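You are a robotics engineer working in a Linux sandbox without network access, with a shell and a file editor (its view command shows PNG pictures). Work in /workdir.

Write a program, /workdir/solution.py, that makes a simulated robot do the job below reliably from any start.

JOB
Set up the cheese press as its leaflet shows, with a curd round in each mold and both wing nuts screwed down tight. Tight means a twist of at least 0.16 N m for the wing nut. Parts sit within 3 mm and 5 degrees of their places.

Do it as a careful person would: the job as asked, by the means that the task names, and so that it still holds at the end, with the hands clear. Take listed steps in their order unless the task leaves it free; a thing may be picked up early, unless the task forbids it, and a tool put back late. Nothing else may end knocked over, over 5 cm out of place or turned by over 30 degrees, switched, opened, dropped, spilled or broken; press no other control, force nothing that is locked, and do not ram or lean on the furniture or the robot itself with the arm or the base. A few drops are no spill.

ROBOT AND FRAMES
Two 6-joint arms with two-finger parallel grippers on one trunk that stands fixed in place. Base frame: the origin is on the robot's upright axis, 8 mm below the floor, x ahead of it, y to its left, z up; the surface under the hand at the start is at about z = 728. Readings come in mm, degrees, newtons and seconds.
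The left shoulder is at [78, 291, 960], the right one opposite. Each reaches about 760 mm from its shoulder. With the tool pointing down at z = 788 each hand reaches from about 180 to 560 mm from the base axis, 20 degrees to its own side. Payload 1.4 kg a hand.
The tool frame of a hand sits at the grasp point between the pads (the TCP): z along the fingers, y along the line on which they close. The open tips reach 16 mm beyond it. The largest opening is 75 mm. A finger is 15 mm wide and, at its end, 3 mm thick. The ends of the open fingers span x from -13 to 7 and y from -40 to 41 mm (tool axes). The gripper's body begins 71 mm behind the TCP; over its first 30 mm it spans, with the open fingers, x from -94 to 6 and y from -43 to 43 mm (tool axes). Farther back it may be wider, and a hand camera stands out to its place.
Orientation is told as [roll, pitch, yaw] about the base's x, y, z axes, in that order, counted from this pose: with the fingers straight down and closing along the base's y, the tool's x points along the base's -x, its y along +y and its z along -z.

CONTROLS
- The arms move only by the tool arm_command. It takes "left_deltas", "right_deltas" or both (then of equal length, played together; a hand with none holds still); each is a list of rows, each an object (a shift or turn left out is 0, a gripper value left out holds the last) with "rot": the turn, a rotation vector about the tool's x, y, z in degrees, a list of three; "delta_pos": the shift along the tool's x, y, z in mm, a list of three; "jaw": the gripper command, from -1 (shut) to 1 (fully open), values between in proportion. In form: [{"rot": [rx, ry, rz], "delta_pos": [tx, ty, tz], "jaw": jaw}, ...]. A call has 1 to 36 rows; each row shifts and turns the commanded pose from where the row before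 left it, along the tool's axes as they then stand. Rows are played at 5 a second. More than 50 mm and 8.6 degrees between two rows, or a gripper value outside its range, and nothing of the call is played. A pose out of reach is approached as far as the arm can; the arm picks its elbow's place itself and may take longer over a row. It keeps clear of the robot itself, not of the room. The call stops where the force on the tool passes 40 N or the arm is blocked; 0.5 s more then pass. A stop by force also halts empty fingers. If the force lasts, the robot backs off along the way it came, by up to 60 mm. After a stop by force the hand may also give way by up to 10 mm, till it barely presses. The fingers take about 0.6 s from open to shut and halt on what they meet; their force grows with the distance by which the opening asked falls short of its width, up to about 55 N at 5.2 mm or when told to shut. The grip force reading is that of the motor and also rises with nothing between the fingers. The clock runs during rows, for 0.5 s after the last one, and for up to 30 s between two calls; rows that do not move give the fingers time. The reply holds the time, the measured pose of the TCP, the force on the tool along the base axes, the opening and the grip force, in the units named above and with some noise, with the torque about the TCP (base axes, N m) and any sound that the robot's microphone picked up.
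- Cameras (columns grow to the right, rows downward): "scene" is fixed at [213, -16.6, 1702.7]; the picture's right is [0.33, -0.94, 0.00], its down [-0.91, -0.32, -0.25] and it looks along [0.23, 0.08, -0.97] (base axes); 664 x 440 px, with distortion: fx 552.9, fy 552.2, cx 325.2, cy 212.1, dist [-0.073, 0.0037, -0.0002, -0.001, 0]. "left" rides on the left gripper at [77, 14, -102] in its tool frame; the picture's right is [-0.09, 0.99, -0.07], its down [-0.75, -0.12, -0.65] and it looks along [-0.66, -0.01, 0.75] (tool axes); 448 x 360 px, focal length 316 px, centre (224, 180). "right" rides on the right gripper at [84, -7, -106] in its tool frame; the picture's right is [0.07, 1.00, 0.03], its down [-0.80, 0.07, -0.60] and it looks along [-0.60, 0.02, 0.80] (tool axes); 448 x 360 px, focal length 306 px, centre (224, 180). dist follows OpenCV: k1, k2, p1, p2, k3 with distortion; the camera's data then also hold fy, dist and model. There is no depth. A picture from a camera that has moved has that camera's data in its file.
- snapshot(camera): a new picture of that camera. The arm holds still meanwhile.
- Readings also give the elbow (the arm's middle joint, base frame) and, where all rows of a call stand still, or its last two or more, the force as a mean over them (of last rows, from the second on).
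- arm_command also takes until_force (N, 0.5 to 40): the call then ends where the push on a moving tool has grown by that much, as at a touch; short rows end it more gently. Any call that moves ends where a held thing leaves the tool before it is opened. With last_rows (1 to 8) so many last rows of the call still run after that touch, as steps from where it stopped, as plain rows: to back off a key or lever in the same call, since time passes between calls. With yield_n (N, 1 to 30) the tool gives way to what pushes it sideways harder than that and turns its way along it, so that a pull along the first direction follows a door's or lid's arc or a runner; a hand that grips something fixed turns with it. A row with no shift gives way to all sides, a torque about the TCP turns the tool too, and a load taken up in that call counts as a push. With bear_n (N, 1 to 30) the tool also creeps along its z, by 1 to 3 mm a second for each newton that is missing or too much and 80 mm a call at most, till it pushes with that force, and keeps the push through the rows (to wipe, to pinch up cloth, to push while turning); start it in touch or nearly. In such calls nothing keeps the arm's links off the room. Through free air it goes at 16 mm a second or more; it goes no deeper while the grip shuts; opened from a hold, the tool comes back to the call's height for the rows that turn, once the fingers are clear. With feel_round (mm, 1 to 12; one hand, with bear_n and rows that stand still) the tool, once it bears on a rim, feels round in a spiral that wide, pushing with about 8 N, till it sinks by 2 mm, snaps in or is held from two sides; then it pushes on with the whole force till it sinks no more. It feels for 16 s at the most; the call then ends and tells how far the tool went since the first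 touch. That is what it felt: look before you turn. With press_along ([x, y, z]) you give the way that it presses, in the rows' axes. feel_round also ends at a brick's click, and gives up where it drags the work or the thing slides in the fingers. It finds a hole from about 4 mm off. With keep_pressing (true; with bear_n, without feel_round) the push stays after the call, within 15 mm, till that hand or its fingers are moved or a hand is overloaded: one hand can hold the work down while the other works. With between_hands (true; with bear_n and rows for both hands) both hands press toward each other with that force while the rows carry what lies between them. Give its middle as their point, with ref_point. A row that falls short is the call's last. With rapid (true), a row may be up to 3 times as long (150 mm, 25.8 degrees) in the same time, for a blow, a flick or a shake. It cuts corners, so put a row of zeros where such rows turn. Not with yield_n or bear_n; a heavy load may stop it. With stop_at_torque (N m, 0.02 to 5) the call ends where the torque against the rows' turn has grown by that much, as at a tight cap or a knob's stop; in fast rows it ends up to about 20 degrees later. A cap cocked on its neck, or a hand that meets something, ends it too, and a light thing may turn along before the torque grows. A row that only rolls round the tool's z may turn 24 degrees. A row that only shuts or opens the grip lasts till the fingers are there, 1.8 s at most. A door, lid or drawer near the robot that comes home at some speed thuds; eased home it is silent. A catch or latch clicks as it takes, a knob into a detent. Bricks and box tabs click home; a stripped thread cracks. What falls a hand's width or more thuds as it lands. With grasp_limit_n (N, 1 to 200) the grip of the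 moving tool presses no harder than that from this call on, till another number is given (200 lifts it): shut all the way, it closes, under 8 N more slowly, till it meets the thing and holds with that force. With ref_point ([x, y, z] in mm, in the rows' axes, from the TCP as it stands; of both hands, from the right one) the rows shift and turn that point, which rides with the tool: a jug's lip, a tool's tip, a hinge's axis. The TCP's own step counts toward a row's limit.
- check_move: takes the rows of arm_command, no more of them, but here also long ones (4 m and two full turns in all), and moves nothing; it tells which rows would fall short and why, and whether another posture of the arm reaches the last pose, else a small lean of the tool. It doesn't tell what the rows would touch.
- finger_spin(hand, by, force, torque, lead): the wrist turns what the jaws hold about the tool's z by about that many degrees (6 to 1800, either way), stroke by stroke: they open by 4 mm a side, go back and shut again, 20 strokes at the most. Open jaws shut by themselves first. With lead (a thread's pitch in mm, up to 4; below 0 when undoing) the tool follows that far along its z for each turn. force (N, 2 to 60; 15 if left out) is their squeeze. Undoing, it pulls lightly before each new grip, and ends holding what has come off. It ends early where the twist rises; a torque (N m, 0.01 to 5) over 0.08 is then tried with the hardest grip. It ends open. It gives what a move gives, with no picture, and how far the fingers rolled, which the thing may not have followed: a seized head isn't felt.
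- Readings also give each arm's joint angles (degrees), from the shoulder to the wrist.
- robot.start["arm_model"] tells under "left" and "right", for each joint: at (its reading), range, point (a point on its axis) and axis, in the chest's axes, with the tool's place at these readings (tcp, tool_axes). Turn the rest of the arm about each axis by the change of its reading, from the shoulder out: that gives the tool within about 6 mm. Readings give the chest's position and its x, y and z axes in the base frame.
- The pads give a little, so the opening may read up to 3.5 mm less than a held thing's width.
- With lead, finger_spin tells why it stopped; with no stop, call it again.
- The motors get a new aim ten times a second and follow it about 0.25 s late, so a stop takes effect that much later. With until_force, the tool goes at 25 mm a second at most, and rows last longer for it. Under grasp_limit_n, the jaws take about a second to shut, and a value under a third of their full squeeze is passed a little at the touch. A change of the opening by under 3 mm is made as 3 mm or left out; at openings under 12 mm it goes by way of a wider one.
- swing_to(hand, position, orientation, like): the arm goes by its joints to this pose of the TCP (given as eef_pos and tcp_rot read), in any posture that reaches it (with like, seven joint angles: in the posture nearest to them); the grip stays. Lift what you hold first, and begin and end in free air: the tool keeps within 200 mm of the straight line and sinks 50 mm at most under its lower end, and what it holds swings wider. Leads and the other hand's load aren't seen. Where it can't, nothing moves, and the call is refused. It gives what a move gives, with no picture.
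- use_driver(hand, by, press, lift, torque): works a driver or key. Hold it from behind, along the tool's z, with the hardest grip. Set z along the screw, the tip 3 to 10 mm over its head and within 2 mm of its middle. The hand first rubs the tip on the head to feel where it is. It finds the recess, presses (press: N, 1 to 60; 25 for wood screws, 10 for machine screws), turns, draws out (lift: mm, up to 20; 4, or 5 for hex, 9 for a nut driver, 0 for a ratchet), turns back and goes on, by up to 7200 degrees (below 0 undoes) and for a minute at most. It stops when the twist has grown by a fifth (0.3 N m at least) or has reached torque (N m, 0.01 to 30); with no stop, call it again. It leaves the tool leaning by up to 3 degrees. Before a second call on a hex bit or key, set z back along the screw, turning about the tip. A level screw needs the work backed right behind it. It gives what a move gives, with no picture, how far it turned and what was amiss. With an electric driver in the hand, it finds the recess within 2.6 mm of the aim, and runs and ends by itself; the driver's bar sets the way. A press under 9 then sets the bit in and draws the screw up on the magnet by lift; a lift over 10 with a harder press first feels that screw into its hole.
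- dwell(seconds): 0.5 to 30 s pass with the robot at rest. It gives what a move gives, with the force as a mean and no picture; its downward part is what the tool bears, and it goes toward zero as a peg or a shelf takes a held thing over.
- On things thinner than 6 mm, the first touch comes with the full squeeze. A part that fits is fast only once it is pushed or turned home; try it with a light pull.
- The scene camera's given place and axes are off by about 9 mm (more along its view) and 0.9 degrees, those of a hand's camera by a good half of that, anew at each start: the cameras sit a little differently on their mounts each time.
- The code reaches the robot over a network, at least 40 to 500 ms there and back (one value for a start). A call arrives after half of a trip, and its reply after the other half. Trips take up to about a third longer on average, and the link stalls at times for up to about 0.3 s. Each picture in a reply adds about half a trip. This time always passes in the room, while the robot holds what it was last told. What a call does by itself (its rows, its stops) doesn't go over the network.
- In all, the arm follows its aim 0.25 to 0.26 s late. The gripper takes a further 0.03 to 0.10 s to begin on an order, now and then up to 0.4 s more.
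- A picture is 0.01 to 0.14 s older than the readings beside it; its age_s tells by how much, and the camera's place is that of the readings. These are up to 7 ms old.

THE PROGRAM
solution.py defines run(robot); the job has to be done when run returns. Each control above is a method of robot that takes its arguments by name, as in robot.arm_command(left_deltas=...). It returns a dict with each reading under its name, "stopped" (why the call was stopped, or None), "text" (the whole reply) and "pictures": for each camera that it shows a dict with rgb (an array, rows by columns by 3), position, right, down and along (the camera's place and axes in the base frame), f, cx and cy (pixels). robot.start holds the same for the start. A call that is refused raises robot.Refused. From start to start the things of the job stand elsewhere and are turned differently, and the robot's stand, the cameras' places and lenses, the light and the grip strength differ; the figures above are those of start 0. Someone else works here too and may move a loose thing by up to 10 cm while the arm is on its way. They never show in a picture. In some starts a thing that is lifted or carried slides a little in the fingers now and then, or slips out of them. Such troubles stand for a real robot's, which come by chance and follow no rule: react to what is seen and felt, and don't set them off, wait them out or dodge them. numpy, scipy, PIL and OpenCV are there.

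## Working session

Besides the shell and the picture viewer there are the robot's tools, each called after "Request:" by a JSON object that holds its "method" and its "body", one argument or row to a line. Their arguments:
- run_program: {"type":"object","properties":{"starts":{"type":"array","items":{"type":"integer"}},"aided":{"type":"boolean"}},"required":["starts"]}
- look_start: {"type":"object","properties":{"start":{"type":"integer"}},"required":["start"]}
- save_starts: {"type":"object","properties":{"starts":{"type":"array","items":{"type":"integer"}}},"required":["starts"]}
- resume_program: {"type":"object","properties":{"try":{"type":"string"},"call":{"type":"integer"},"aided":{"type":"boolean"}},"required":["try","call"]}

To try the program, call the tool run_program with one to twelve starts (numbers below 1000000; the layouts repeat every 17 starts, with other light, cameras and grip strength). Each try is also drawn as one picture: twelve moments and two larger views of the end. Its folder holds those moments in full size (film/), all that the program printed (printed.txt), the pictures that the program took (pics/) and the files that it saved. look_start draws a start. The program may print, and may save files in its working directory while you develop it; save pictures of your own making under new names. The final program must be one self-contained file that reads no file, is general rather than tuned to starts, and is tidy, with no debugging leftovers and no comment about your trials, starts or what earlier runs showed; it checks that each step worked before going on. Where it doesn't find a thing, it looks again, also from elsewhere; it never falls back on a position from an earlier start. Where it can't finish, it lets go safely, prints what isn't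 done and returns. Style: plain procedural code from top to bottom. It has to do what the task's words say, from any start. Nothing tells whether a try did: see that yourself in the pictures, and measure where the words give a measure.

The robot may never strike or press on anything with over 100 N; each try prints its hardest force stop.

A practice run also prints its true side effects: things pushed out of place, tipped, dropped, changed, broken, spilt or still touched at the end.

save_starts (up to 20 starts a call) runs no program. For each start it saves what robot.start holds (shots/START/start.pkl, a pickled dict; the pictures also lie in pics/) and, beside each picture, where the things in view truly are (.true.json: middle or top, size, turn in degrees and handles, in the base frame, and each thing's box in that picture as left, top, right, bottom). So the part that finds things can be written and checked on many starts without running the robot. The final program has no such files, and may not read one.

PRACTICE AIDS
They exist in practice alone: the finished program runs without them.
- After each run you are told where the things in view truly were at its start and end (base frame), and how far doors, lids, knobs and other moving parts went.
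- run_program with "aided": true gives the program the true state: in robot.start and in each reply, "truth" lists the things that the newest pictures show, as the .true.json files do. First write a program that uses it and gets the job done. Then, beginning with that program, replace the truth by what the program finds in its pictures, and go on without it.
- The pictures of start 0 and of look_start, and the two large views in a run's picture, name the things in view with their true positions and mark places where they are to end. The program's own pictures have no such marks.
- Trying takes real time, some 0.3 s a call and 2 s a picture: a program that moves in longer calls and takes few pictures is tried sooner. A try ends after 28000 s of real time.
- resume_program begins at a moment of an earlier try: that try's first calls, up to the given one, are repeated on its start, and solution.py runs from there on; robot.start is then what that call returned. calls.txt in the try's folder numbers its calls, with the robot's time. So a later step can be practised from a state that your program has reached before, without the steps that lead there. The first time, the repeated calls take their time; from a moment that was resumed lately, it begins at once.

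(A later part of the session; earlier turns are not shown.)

View /workdir/runs/046_start220/film.png

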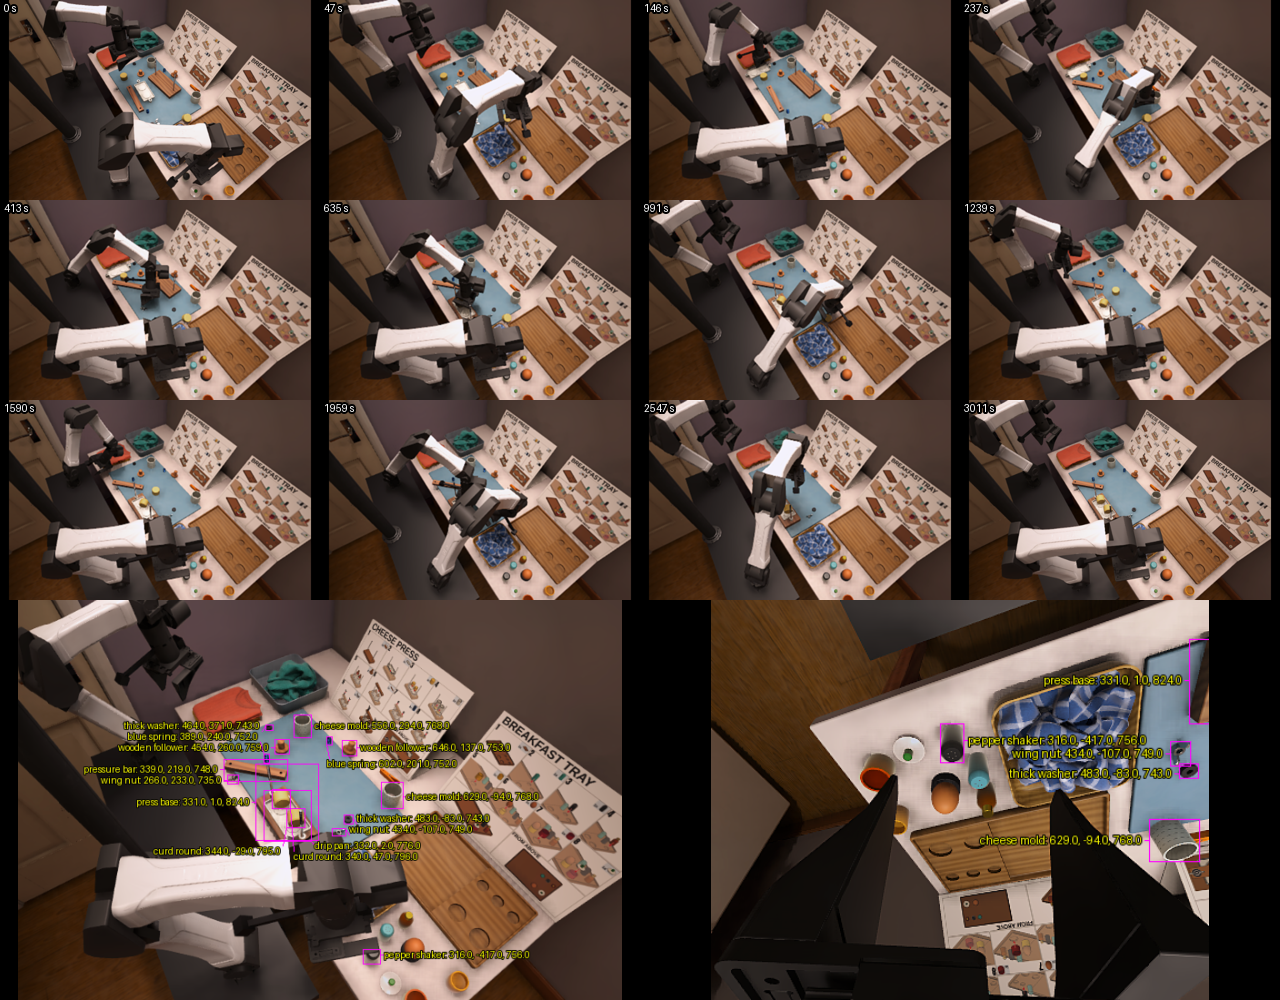

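```bash
cd /workdir/src; wc -l *.py; cat p7*.py
```

```text
   182 p1_kin.py
   212 p2_cam.py
   265 p3_shape.py
   153 p4_move.py
   238 p5_find.py
   261 p6_plan.py
   547 p7_act.py
   360 p8_set.py
   171 p9_run.py
  2389 total
# ---------------------------------------------------------------- looking, taking and putting down

SQUEEZE = {'curd': 3, 'mold': 15, 'spring': 20, 'follower': 30, 'washer': 30, 'nut': 30}
WEIGHT = {'base': 5.35, 'bar': 0.75, 'pan': 0.5, 'curd': 0.6}
TIPPING = {'curd': 24, 'mold': 24, 'follower': 24, 'spring': 16, 'washer': 24, 'nut': 16}
# The worth of a grip that will do, and of one that is hardly to be used.
FAIR, POOR = -14, -24
SLACK = (14, 9)
LIFT = [frame(), frame(35 * Z)]
RAKED = 80


def park(hand):
    if abs(ARMS[hand]['posture'] - PARKED[hand]).max() > 5:
        travel(hand, PARKED[hand], rest=0)


def vantage(hand, place, distances, slopes, appeal):
    """Brings the hand's camera to look at a place; appeal rates the directions of view."""
    options = np.array(list(itertools.product(distances, slopes, range(-130, 131, 10), (-25, 0, 25))))
    cameras = np.array([frame(place, turn(Z * bearing) @ turn(Y * (slope - 90)) @ DOWN @ turn(Z * (roll + 90)))
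                        @ frame(-far * Z, turn(X * -8)) for far, slope, bearing, roll in options])
    postures = posture_for(hand, cameras @ inv(mount(hand)))
    good = room(hand, postures) > 1
    options, eyes, postures = options[good], cameras[good, :3, 3], postures[good]
    gaps = clearance(hand, postures, ARMS[hand]['width'], lying_about()) if good.any() else np.zeros(1)
    if gaps.max() < 5:
        raise RuntimeError(f'the {hand} camera cannot look there')
    worth = appeal(unit(place - eyes)) - 30 * np.exp(-gaps / 8) - options[:, 0] / 100 - abs(options[:, 3]) / 80
    balls, radii = arm_balls(OTHER[hand], ARMS[OTHER[hand]]['posture'], ARMS[OTHER[hand]]['width'], False)
    beyond = np.maximum((balls - place) @ unit(eyes - place).T, 30)
    aside = norm(balls[:, None] - place - beyond[..., None] * unit(eyes - place), axis=-1) - radii[:, None]
    worth += np.clip(aside.min(0), -10, 15) / 8 - 6 * screened(place - 30 * X, eyes)
    for thing in lying_about():
        if distance(thing, place[None])[0] > 12:
            worth -= 2 * hides(thing, np.tile(place, (len(eyes), 1)), eyes)
    goals = []
    for _ in range(4):
        goals.append(postures[worth.argmax()])
        worth -= 10 * (abs(postures - goals[-1]).max(1) < 30)
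    travel(hand, *goals, rest=3)


def take_stock(views):
    """Finds all parts that aren't known to be on the press: the base, then those that show plainly, then the rest."""
    bare = bare_ground(views)
    area = (off_board(PLAN) < 110) & (bare < 0.8)
    known = [thing for thing in WORLD['things'] if 'rides' in thing or thing is WORLD['base']]
    rounds = itertools.product(((1, 0.42), (1, 0.31), (1.3, 0.31), (1.8, 0.31)), COUNTS)
    for (leeway, least), kind in sorted(rounds, key=lambda entry: entry[1] != 'base'):
        wanted = COUNTS[kind] - sum(thing['kind'] == kind for thing in known)
        if wanted:
            known += [thing for thing in detect(kind, views, area, known, leeway)[:wanted] if thing['worth'] > least]
        if kind == 'base' and known and WORLD['doubt'] > 0.01:
            WORLD.update(scale=known[0]['size'][0], doubt=1e-5)
    WORLD['things'] = sorted(known, key=lambda thing: list(COUNTS).index(thing['kind']))
    map_clutter(bare)


def find_again(hand, thing):
    """Looks from four sides for a thing that isn't where it was."""
    place, views, sights = middle(thing), [], [X]
    place[2] = ground(place) + 10
    for _ in range(4):
        vantage(hand, place, (290, 340), (45, 60, 75), lambda sight: 4 * cdist(sight, sights).min(1))
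        views.append(look(hand))
        sights = [unit(place - view['pose'][:3, 3]) for view in views]
    align(views)
    area = (norm(PLAN - place[:2], axis=-1) < 130) & (off_board(PLAN) < 120) & (bare_ground(views) < 0.7)
    found = detect(thing['kind'], views, area, lying_about(thing), 1.5)
    log('found', *[(middle(one), '%.0f %.2f' % (tilt(one['pose']), one['worth'])) for one in found[:2]], show=(views, found[:1] or [thing]))
    if not found or found[0]['worth'] < (SEEN if norm((middle(found[0]) - place)[:2]) < 25 else FOUND):
        raise RuntimeError(f'a {thing["kind"]} is not where it was')
    thing.update(found[0])


def still_there(hand, thing, least):
    """Takes a picture of a loose thing and, if it shows about where it should, corrects its pose."""
    view, trial, others = look(hand), dict(thing), lying_about(thing)
    refit(trial, freedom(4, 1, 2, 4, blur(thing)), [view], 0.3, others, 0.45)
    if trial['shown'][0] < 10:
        return True
    earlier = [dict(old, pose=shifted(old['pose'], middle(trial) - middle(thing))) for old in thing['views'][-6:]]
    refit(trial, freedom(2, 2, 6, 8, blur(thing)), [*earlier, view], [2] * len(earlier) + [0.3], others, 0.4, NEAR)
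    toppled = dict(trial)
    refit(toppled, freedom(2, 1, 14, 14), [view], 0.3, others, 0.55)
    if toppled['scores'][0] > trial['scores'][-1] + 0.12 and toppled['score'] > 0.42:
        trial, earlier = toppled, []
    log('still', thing['kind'], middle(trial) - middle(thing), trial['scores'], trial['shown'][-1], '%.3f' % (trial['size'][0] / WORLD['scale']), show=([view], [trial]))
    if trial['scores'][-1] < least:
        return False
    thing.update(trial, views=[*earlier, view])
    return True


def rate_picking(thing, things):
    """For each hand and grip: the tool's pose and how well the thing can be picked up so from among the things."""
    for awkward in (0, 1):
        thing['awkward'] = awkward
        tools, worth = zip(*[rate_grips(hand, thing, [thing['pose']], (), SLACK[awkward], things) for hand in HANDS])
        worth = worth - grips(thing)[2]
        if worth.max() > POOR:
            break
    return np.array(tools), worth


def best_of(worth):
    return np.unravel_index(worth.argmax(), worth.shape)


def arrive(hand, tool, within):
    """Slides to a pose, and corrects while the tool rests too far from it."""
    for _ in range(3):
        stopped = slide(hand, tool)
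        if stopped or norm(tool[:3, 3] - ARMS[hand]['tool'][:3, 3]) < within:
            return stopped
    return None


def blur(thing):
    """By what share blurred edges may make a thing look smaller or larger."""
    return 0.25 / SHAPES[thing['kind']]['reach']


def grip_freedom(hand):
    """How a held thing may differ from where it is thought to be: by sliding along the pads, and in depth."""
    tool, thing = ARMS[hand]['tool'], ARMS[hand]['held']
    turns = np.vstack([tool[:3, :3].T * [[2], [5], [3]], thing['pose'][:3, 2] * 7 * (thing['kind'] == 'base')])
    moves = np.vstack([np.c_[tool[:3, :3].T * [[2.5], [1], [1.5]], np.zeros((3, 3))],
                       np.c_[np.radians(cross(turns, middle(thing) - tool[:3, 3])), turns]])
    deeper = np.r_[(thing['pose'] - tool @ mount(hand))[:3, 3], 0, 0, 0, 1, 1, 1] * blur(thing)
    return block_diag(moves.T @ moves, freedom(0, 0, 0, 0, blur(thing))[6:, 6:]) + np.outer(deeper, deeper)


def refit(thing, spread, views, slack, others, enough, reaches=WIDE):
    """Fits a thing from its last pose and, while that scores too little, from poses round about."""
    chance, best, pivot = np.random.default_rng(0), dict(merit=-1), middle(thing)
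    axis = thing['pose'][:3, 2] * is_round(thing['kind'])
    for number in range(20):
        shift, rotation, grow = chance.multivariate_normal(np.zeros(9), spread * number / 5).reshape(3, 3)
        move = frame(pivot + shift, turn(rotation - axis * (axis @ rotation))) @ frame(-pivot)
        trial = dict(thing, pose=move @ thing['pose'], size=thing['size'] * (1 + grow))
        fit([trial], [spread], views, reaches, slack, [other for other in others if other is not thing])
        change = np.r_[middle(trial) - pivot, turn_of(trial['pose'][:3, :3] @ thing['pose'][:3, :3].T)]
        trial['merit'] = trial['score'] - min(change @ inv(spread[:6, :6]) @ change / 200, 0.1)
        if trial['merit'] > best['merit'] + 0.03:
            best = trial
        if best['merit'] > enough:
            break
    thing.update(best)


def watch(hand, place, count, sights=()):
    """Pictures of a place from the hand's camera, from directions that differ from each other."""
    views, sights = [], [-Z, *sights]
    for _ in range(count):
        vantage(hand, place, (280, 330, 390), (20, 30, 45, 60, 75), lambda sight: 4 * cdist(sight, sights).min(1))
        views.append(look(hand))
        sights.append(unit(place - views[-1]['pose'][:3, 3]))
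    return views


def close_on(hand, thing, width):
    """Shuts the fingers; the thing is held if they stop at its width."""
    arm = ARMS[hand]
    set_jaws(hand, 0, SQUEEZE.get(thing['kind'], 200))
    log('closed', thing['kind'], arm['width'], width)
    if not max(width - (12 if thing['kind'] == 'curd' else 5), 0.5) < arm['width'] < width + 4:
        return False
    arm.update(held=thing, hold=inv(arm['tool']) @ thing['pose'], grip_width=arm['width'], slid=0, firm=True,
               load=WEIGHT.get(thing['kind'], 0) * WORLD['scale'] ** 3)
    return True


def check_width(hand):
    arm = ARMS[hand]
    if arm['width'] < max(arm['grip_width'] - 5, 0.4 * arm['grip_width']):
        kind = arm['held']['kind']
        arm.update(held=None, load=0)
        raise RuntimeError(f'the {kind} slipped out of the fingers')


def fit_in_fingers(hand, views, slack, others):
    """Fits the held thing where it was in the fingers or, if that scores little, where it may have slid to."""
    thing, closing, trials = ARMS[hand]['held'], ARMS[hand]['tool'][:3, 1], []
    for sunk in range(0, 21, 5):
        trials.append(dict(thing, pose=shifted(thing['pose'], sunk * (closing * closing[2] - Z))))
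        refit(trials[-1], grip_freedom(hand), views, slack, others, 0.55)
        trials[-1]['merit'] -= 0.08 * (sunk > 0)
        if trials[0]['merit'] > 0.55:
            break
    thing.update(max(trials, key=lambda trial: trial['merit']))


def keep_grip(hand, view):
    """Notes how the thing sits in the fingers. One that has slid far is no longer held safely."""
    arm = ARMS[hand]
    before, arm['hold'] = arm['hold'], mount(hand) @ inv(view['fitted']) @ arm['held']['pose']
    arm['slid'] = arm['slid'] + (arm['hold'] @ inv(before))[:3, 3]
    if arm['firm'] and norm(arm['slid']) > 8:
        arm['firm'] = False
        raise RuntimeError(f'the {arm["held"]["kind"]} slid in the fingers')


def check_grip(hand, views=()):
    """Measures how the thing sits in the fingers, in a new picture, which it gives, and in other views."""
    check_width(hand)
    views = [look(hand), *views]
    arm, thing, before = ARMS[hand], ARMS[hand]['held'], ARMS[hand]['held']['pose']  # dev
    fit_in_fingers(hand, views, [0.1] + [1.5] * (len(views) - 1), lying_about())
    log('grip', thing['kind'], (thing['pose'] - before)[:3, 3] @ arm['tool'][:3, :3], turn_of(thing['pose'][:3, :3] @ before[:3, :3].T) @ arm['tool'][:3, :3], thing['scores'], thing['shown'], show=(views, [thing]))
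    keep_grip(hand, views[0])
    return views[0]


def fits_in(hand, thing, grip):
    """Whether the way in to a grip is still free, now that the thing's pose is better known."""
    tool, opening = thing['pose'] @ grip, ARMS[hand]['opening']
    postures = posture_for(hand, np.array([within_reach(hand, shifted(tool, back * way_out(tool)))
                                           for back in (0, 15, 30, 45)]))
    points, radii = arm_balls(hand, postures, opening, False)
    return (clearance(hand, postures[:1], opening, [], False)[0] > -11
            and all((distance(other, points) - radii).min() > -6 for other in lying_about(thing)))


def reach_for(hand, thing, tool, width, least):
    """Goes to a grip under the eye of the hand's camera and shuts the fingers. Gives whether they hold the thing.

    A thing that scores less than least on the way there counts as moved.
    """
    arm, grip, back = ARMS[hand], inv(thing['pose']) @ tool, way_out(tool)
    arm['opening'] = min(max(width + 24, 55), OPENING)
    travel(hand, posture_for(hand, shifted(tool, 45 * back)), rest=3)
    arm['opening'] = min(width + SLACK[thing['awkward']], OPENING)
    if still_there(hand, thing, least) and fits_in(hand, thing, grip):
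        slide(hand, shifted(thing['pose'] @ grip, 16 * back))
        if still_there(hand, thing, least) and fits_in(hand, thing, grip):
            arrive(hand, thing['pose'] @ grip, 2)
            log('at', (inv(thing['pose'] @ grip) @ arm['tool'])[:3, 3], show=(thing['views'][-1:], [thing]))
            if norm((thing['pose'] @ grip - arm['tool'])[:3, 3]) < 9 and close_on(hand, thing, width):
                arm['hold'][1, 3] -= point(arm['hold'] @ grip, 10 * Z)[1]
                return True
            set_jaws(hand, width + 14)
        slide(hand, shifted(tool, 45 * back))
    arm['opening'] = OPENING
    return False


def wing_grip():
    place, depth, rotation, _, _ = HANDLES['nut'][0]
    return grip_on(np.array(place) * WORLD['scale'], depth, rotation)


def meeting_postures(giver, turns, spare):
    """Both arms' postures at and short of a nut so turned, wherever they reach it, with the taker's grip."""
    taker, arm, options = OTHER[giver], ARMS[giver], []
    heights = WORLD['board']['pose'][2, 3] + [130, 200, 270]
    for grip in symmetries(arm['held']) @ wing_grip():
        for place in itertools.product(range(280, 461, 60), range(-120, 121, 60), heights):
            giving, taking = (posture_for(hand, (frame(place) @ turns @ tool)[:, None] @ [frame(), frame(-45 * Z)])
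                              for hand, tool in ((giver, inv(arm['hold'])), (taker, grip)))
            good = np.minimum(room(giver, giving), room(taker, taking)).min(1) > spare
            options += [(a, b, grip) for a, b in zip(giving[good], taking[good])]
    return sorted(options, key=lambda option: norm(np.array(option[:2]) - HOME))


def meeting(giver):
    """A posture in which a hand offers its nut to the other one, and that one's grip on it."""
    taker, arm = OTHER[giver], ARMS[giver]
    for step, leans, spare in ((30, (20, 45, 70), 10), (15, range(10, 101, 15), 5)):
        turns = [frame(rotation=turn(Z * bearing) @ turn(Y * lean) @ turn(Z * spin))
                 for bearing in range(0, 360, step) for lean in leans for spin in range(0, 360, step)]
        for giving, taking, grip in meeting_postures(giver, np.array(turns), spare):
            arm['ahead'] = [giving[0]]
            gaps = np.r_[clearance(giver, giving, 30, lying_about()), clearance(taker, taking, 60, lying_about())]
            arm['ahead'] = []
            if (gaps > [25, 25, 4, 20]).all():
                return giving[0], grip
    raise RuntimeError('the hands find no place to meet')


def hand_over(giver):
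    """Passes a nut that was picked up on its side to the other hand, which takes it by the wing tips."""
    taker, arm = OTHER[giver], ARMS[giver]
    nut, (posture, grip) = arm['held'], meeting(giver)
    travel(giver, posture, rest=3)
    for _ in range(3):
        nut['views'] = [check_grip(giver)]
        arm['held'] = None
        try:
            taken = reach_for(taker, nut, nut['pose'] @ grip, WING_SPAN * WORLD['scale'], 0.15)
        finally:
            arm['held'] = None if ARMS[taker]['held'] else nut
        if taken:
            set_jaws(giver, arm['width'] + 12)
            slide(giver, arm['tool'] @ frame(-45 * Z))
            set_jaws(giver, OPENING)
            check_grip(taker, [look(giver)])
            park(giver)
            return taker
    raise RuntimeError('the hands could not pass the nut')


def to_pass_on(thing):
    """Which grips hold a nut by its faces, so that it has to be passed to the other hand."""
    return grips(thing)[1] == OVER_HUB * WORLD['scale']


def better_raked(thing, worth):
    """Whether a thing is small, and so far off that its best grip, of that worth, is not to be trusted."""
    far, size = norm((middle(thing) - shoulder(nearer_hand(middle(thing))))[:2]), SHAPES[thing['kind']]['reach']
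    return thing.get('raked', 0) < 3 and (far > 450 and size < 50 if worth == -np.inf else far > 630 and size < 28)


def rake(thing):
    """Draws a thing toward the nearer shoulder under the shut fingers. Gives whether there was a way to."""
    before = middle(thing)
    hand = nearer_hand(before)
    away = unit((before - shoulder(hand)) * [1, 1, 0])
    place = at_height(before, ground(before - 6 * away) + 3)
    past = away * ((carry(sized(thing), SHAPES[thing['kind']]['skin']) - place) @ (away + Z) + 4).max()
    options = np.array(list(itertools.product((0.4, 0.6, 0.8, 1), range(20, 58, 3), (-90, 0, 90))))
    tools = np.array([grip_on(place + share * past, 15, turn(Z * heading(away)) @ turn(Y * -pitch) @ turn(Z * roll))
                      for share, pitch, roll in options])
    stages = [move @ shifted(tools, -pull * away) for move in LIFT for pull in (0, RAKED)]
    worth = rate_tools(hand, stages, 0, lying_about(thing)) + options @ [10, -0.1, 0]
    log('rake', thing['kind'], place, hand, options[worth.argmax()], '%.1f' % worth.max(), norm(past))
    if worth.max() == -np.inf:
        return False
    tool, thing['raked'] = tools[worth.argmax()], thing.get('raked', 0) + 1
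    park(OTHER[hand])
    ARMS[hand]['opening'] = 45
    travel(hand, posture_for(hand, LIFT[1] @ tool), rest=3)
    if still_there(hand, thing, SEEN):
        set_jaws(hand, 0, 15)
        for pull, rise in ((0, -2), (RAKED, -2), (RAKED - 8, 35)):
            slide(hand, shifted(tool, middle(thing) - before - pull * away + rise * Z), 5, free=False)
            log('raking', (ARMS[hand]['tool'] - tool)[:3, 3], ARMS[hand]['force'])
        thing['pose'] = shifted(thing['pose'], -0.8 * RAKED * away)
    ARMS[hand]['opening'] = OPENING
    find_again(hand, thing)
    return True


def take(thing, tools, worth):
    """Picks a thing up with the best of the rated grips. Gives the hand that has it, or else looks for it anew."""
    side, number = best_of(worth)
    hand, tool = HANDS[side], tools[side, number]
    log('take', thing['kind'], middle(thing), 'tilt %.0f' % tilt(thing['pose']), hand, number, '%.1f' % worth.max(), tool[:3, 2], 'AWKWARD' * thing['awkward'])
    if better_raked(thing, worth.max()) and rake(thing):
        return None
    if worth.max() == -np.inf:
        raise RuntimeError(f'no hand gets at a {thing["kind"]}')
    park(OTHER[hand])
    ARMS[hand]['tried'].append(tool)
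    if not reach_for(hand, thing, tool, grips(thing)[1][number], np.clip(0.72 * thing['score'], 0.3, 0.45)):
        find_again(hand, thing)
        return None
    thing['source'] = thing['pose']
    slide(hand, shifted(ARMS[hand]['tool'], 16 * unit(Z + thing['awkward'] * 3 * way_out(tool))), 6, rest=0)
    slide(hand, shifted(tool, 45 * way_out(tool)))
    check_grip(hand)
    ARMS[hand]['tried'].pop()
    return hand_over(hand) if to_pass_on(thing)[number] else hand


def best_goal(hand, goals, moves):
    """Of the goals and their likes, the one that suits the way in which the thing is held; None if none does."""
    arm = ARMS[hand]
    copies = (np.array(goals)[:, None] @ symmetries(arm['held'])).reshape(-1, 4, 4)
    worth = rate_tools(hand, [move @ copies @ inv(arm['hold']) for move in moves], arm['width'] + 9, lying_about())
    log('goal', hand, '%.1f' % worth.max(), copies[worth.argmax()][:3, 3])
    return copies[worth.argmax()] if worth.max() > -np.inf else None


def relax(hand):
    """Takes the strain off the arm, so that it neither presses nor jumps when the fingers open."""
    send(hand, subdivide(hand, [ARMS[hand]['command'], ARMS[hand]['angles']], 15))


def let_go(hand, rise):
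    arm = ARMS[hand]
    relax(hand)
    arm['held'].update(views=[], squash=np.eye(4), size=np.full(3, WORLD['scale']))
    arm.update(held=None, load=0, sag=np.zeros(6))
    set_jaws(hand, arm['width'] + 10 + 5 * (arm['width'] > 30))
    slide(hand, shifted(arm['tool'], rise * Z), 20)
    arm['ahead'] = []


def put_down(hand, goal, settled):
    """Carries the held thing to a pose on the board and leaves it to settle into a second one."""
    arm, thing = ARMS[hand], ARMS[hand]['held']
    travel(hand, posture_for(hand, within_reach(hand, shifted(goal, 35 * Z) @ inv(arm['hold']))))
    check_grip(hand, watch(OTHER[hand], thing['pose'][:3, 3], thing['kind'] == 'base'))
    slide(hand, shifted(goal, 30 * Z) @ inv(arm['hold']), 6, rest=0)
    arrive(hand, shifted(goal, 8 * Z) @ inv(arm['hold']), 4)
    left = np.inf
    for depth in (2, 7, 12, 17):
        slide(hand, shifted(goal, -depth * Z) @ inv(arm['hold']), 4, free=False)
        log('down', (thing['pose'] - goal)[:3, 3], arm['force'])
        before, left = left, (thing['pose'] - goal)[2, 3]
        if left < 2.5 or before - 0.5 < left < 7.5:
            break
    if left > 7.5:
        raise RuntimeError(f'the {thing["kind"]} does not come down')
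    let_go(hand, 35)
    set_jaws(hand, OPENING)
    thing.update(pose=settled, views=[look(hand), look(OTHER[hand])])
    refit(thing, freedom(4, 1, 1, 5), thing['views'], 1, lying_about(), 0.5)
    log('moved', thing['kind'], (thing['pose'] - settled)[:3, 3], turn_of(thing['pose'][:3, :3] @ settled[:3, :3].T), thing['scores'], thing['shown'], show=(thing['views'], [thing]))
    if thing['score'] < (SEEN if thing['kind'] == 'nut' else FOUND):
        find_again(hand, thing)


def footprint(thing, poses):
    skin = SHAPES[thing['kind']]['skin']
    return carry(poses, skin[skin[:, 2] < (25 if thing['kind'] == 'nut' else 3)][::2] * thing['size'] + 4 * Z)


def spots_on_board(spins, step):
    cells = PLAN[::step, ::step].reshape(-1, 2)
    cells = cells[(off_board(cells) < -20) & (cells[:, 0] > 235)]
    return np.array([frame(place, turn(Z * spin)) for spin in spins for place in at_height(cells, ground(cells))])


def free_spots(thing, base, takers):
    """Poses on the board in which a thing has room, and their worth: away from the base, near one of the takers."""
    poses = spots_on_board(range(0, RESTS[thing['kind']][0][1], 15), 4)
    feet = footprint(thing, poses)
    gaps = np.where(off_board(feet).max(1) < 40, on_map('to_clutter', feet).min(1) - 15, 0)
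    for other in [base, *lying_about(thing)]:
        under = carry(inv(poses), middle(other)[None])[:, 0] * [1, 1, 0] + 2 * Z
        gaps = np.min([gaps, distance(other, feet).min(1), distance(dict(thing, pose=np.eye(4)), under)], 0)
    if gaps.max() <= 5:
        raise RuntimeError(f'there is no room for the {thing["kind"]}')
    poses, gaps = poses[gaps > 5], gaps[gaps > 5]
    places = poses[:, :3, 3]
    far = cdist(places[:, :2], [shoulder(hand)[:2] for hand in takers]).min(1)
    worth = (-20 * np.exp(-gaps / 15) - np.maximum(far - 420, 0) / 10 - norm(places - middle(thing), axis=1) / 150
             - np.maximum(290 - places[:, 0], 0) * SHAPES[thing['kind']]['reach'] / 200
             - np.maximum(110 - distance(base, places), 0) / 7 - np.maximum(off_board(places) + 40, 0) / 6)
    order = np.argsort(-worth)
    chosen = np.r_[order[:40], np.random.default_rng(0).permutation(order[40:])[:6000 // len(symmetries(thing))]]
    return poses[chosen], worth[chosen] - worth.max()


def ways_to_rest(thing, closing):
    """How a thing can be left on a spot: a handicap, the poses to let go in, and those that it settles into.

    One that is held by its faces is laid on its side; any other is stood up, a little tipped if need be.
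    """
    kind, upright = thing['kind'], symmetries(thing)
    if abs(closing[2]) > 0.7:
        lying = np.vstack([resting(kind, turn(Z * spin) @ rotation, 0 * Z)['pose'] @ upright
                           for rotation, _ in RESTS[kind][1:3] for spin in range(0, 360, 90)])
        return [(0, lying, lying)]
    skin, most, ways = SHAPES[kind]['skin'] * thing['size'], TIPPING.get(kind, 0), []
    for angle in sorted(range(-most, most + 1, 8), key=abs):
        tipped = upright @ frame(rotation=turn(closing * angle))
        feet = skin[carry(tipped, skin)[..., 2].argmin(1), None]
        ways.append((abs(angle) / 3, shifted(tipped, carry(upright - tipped, feet)[:, 0]), upright))
    return ways


def best_spot(hand, thing, grip, width, spots):
    """The best of the free spots for a thing that is held so: its worth, the pose to let go in, the settled one."""
    best = -np.inf, None, None
    for handicap, *poses in ways_to_rest(thing, grip[:3, 1]):
        if best[0] > -handicap - 3:
            break
        goals, settled = (spots[0][:, None] @ pose for pose in poses)
        tools = goals.reshape(-1, 4, 4) @ grip
        worth = rate_tools(hand, [move @ tools for move in LIFT], width + 9, lying_about(thing))
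        worth = worth.reshape(goals.shape[:2]) + spots[1][:, None] - handicap
        if worth.max() > best[0]:
            best = worth.max(), goals[best_of(worth)], settled[best_of(worth)]
    return best


def rate_moving(thing, picking, spots):
    """For the most promising hands and grips: how well the thing can be taken to one of the free spots so."""
    (holds, widths, _), passed = grips(thing), to_pass_on(thing)
    worth, left = np.full(picking.shape, -np.inf), picking.copy()
    for _ in range(30):
        side, number = best_of(left)
        if left.max() <= worth.max() + 3:
            break
        if passed[number]:
            putting = best_spot(HANDS[1 - side], thing, wing_grip(), WING_SPAN, spots)[0]
        else:
            putting = best_spot(HANDS[side], thing, holds[number], widths[number], spots)[0]
        worth[side, number] = left.max() + putting
        left[side, number] = -np.inf
    return worth


def put_aside(hand, spots):
    arm = ARMS[hand]
    worth, goal, settled = best_spot(hand, arm['held'], inv(arm['hold']), arm['width'], spots)
    if worth == -np.inf:
        raise RuntimeError(f'there is no way to put the {arm["held"]["kind"]} down')
    log('spots', arm['held']['kind'], hand, '%.0f' % worth, goal[:2, 3], 'tipped %.0f' % norm(turn_of(goal[:3, :3] @ settled[:3, :3].T)))
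    put_down(hand, goal, settled)


def move_aside(thing, base):
    for _ in range(5):
        tools, picking = rate_picking(thing, lying_about())
        spots = free_spots(thing, base, HANDS)
        hand = take(thing, tools, rate_moving(thing, picking, spots))
        if hand:
            return put_aside(hand, spots)
    raise RuntimeError(f'a {thing["kind"]} could not be picked up')


def fetch(thing, goals, moves, enough):
    """Gets a thing into a hand that can bring it to one of the goals. Gives that hand and goal.

    Where no grip that is good enough suits both places, the thing is first stood on a better spot.
    A nut is held true enough only if it is taken standing, from straight above, by its wing tips.
    """
    for _ in range(7):
        tools, picking = rate_picking(thing, lying_about())
        _, widths, handicaps = grips(thing)
        nut, lying = thing['kind'] == 'nut', abs(thing['pose'][2, 2]) < 0.7
        true = (widths == WING_SPAN * WORLD['scale']) & (handicaps <= 1) if nut else True
        putting = np.array([rate_grips(hand, thing, goals, moves, 8, lying_about(thing), wanted & true)[1]
                            for hand, wanted in zip(HANDS, np.isfinite(picking) | (handicaps < 2))])
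        takers = np.array(HANDS)[(putting - handicaps).max(1) >= (putting - handicaps).max() - 3]
        worth, spots = np.where(nut and tilt(thing['pose']) > 8, -np.inf, picking + putting), None
        log('direct', '%.1f' % worth.max())
        if worth.max() < enough:
            free = free_spots(thing, WORLD['things'][0], takers)
            detour = rate_moving(thing, picking, free)
            if detour.max() > worth.max() + (-12 if lying else 2):
                worth, spots = detour, free
        hand = take(thing, tools, worth)
        goal = best_goal(hand, goals, moves) if hand and not spots else None
        if goal is not None:
            return hand, goal
        if hand:
            put_aside(hand, spots or free_spots(thing, WORLD['things'][0], takers))
            enough -= 8 * bool(spots)
    raise RuntimeError(f'a {thing["kind"]} could not be picked up')
```

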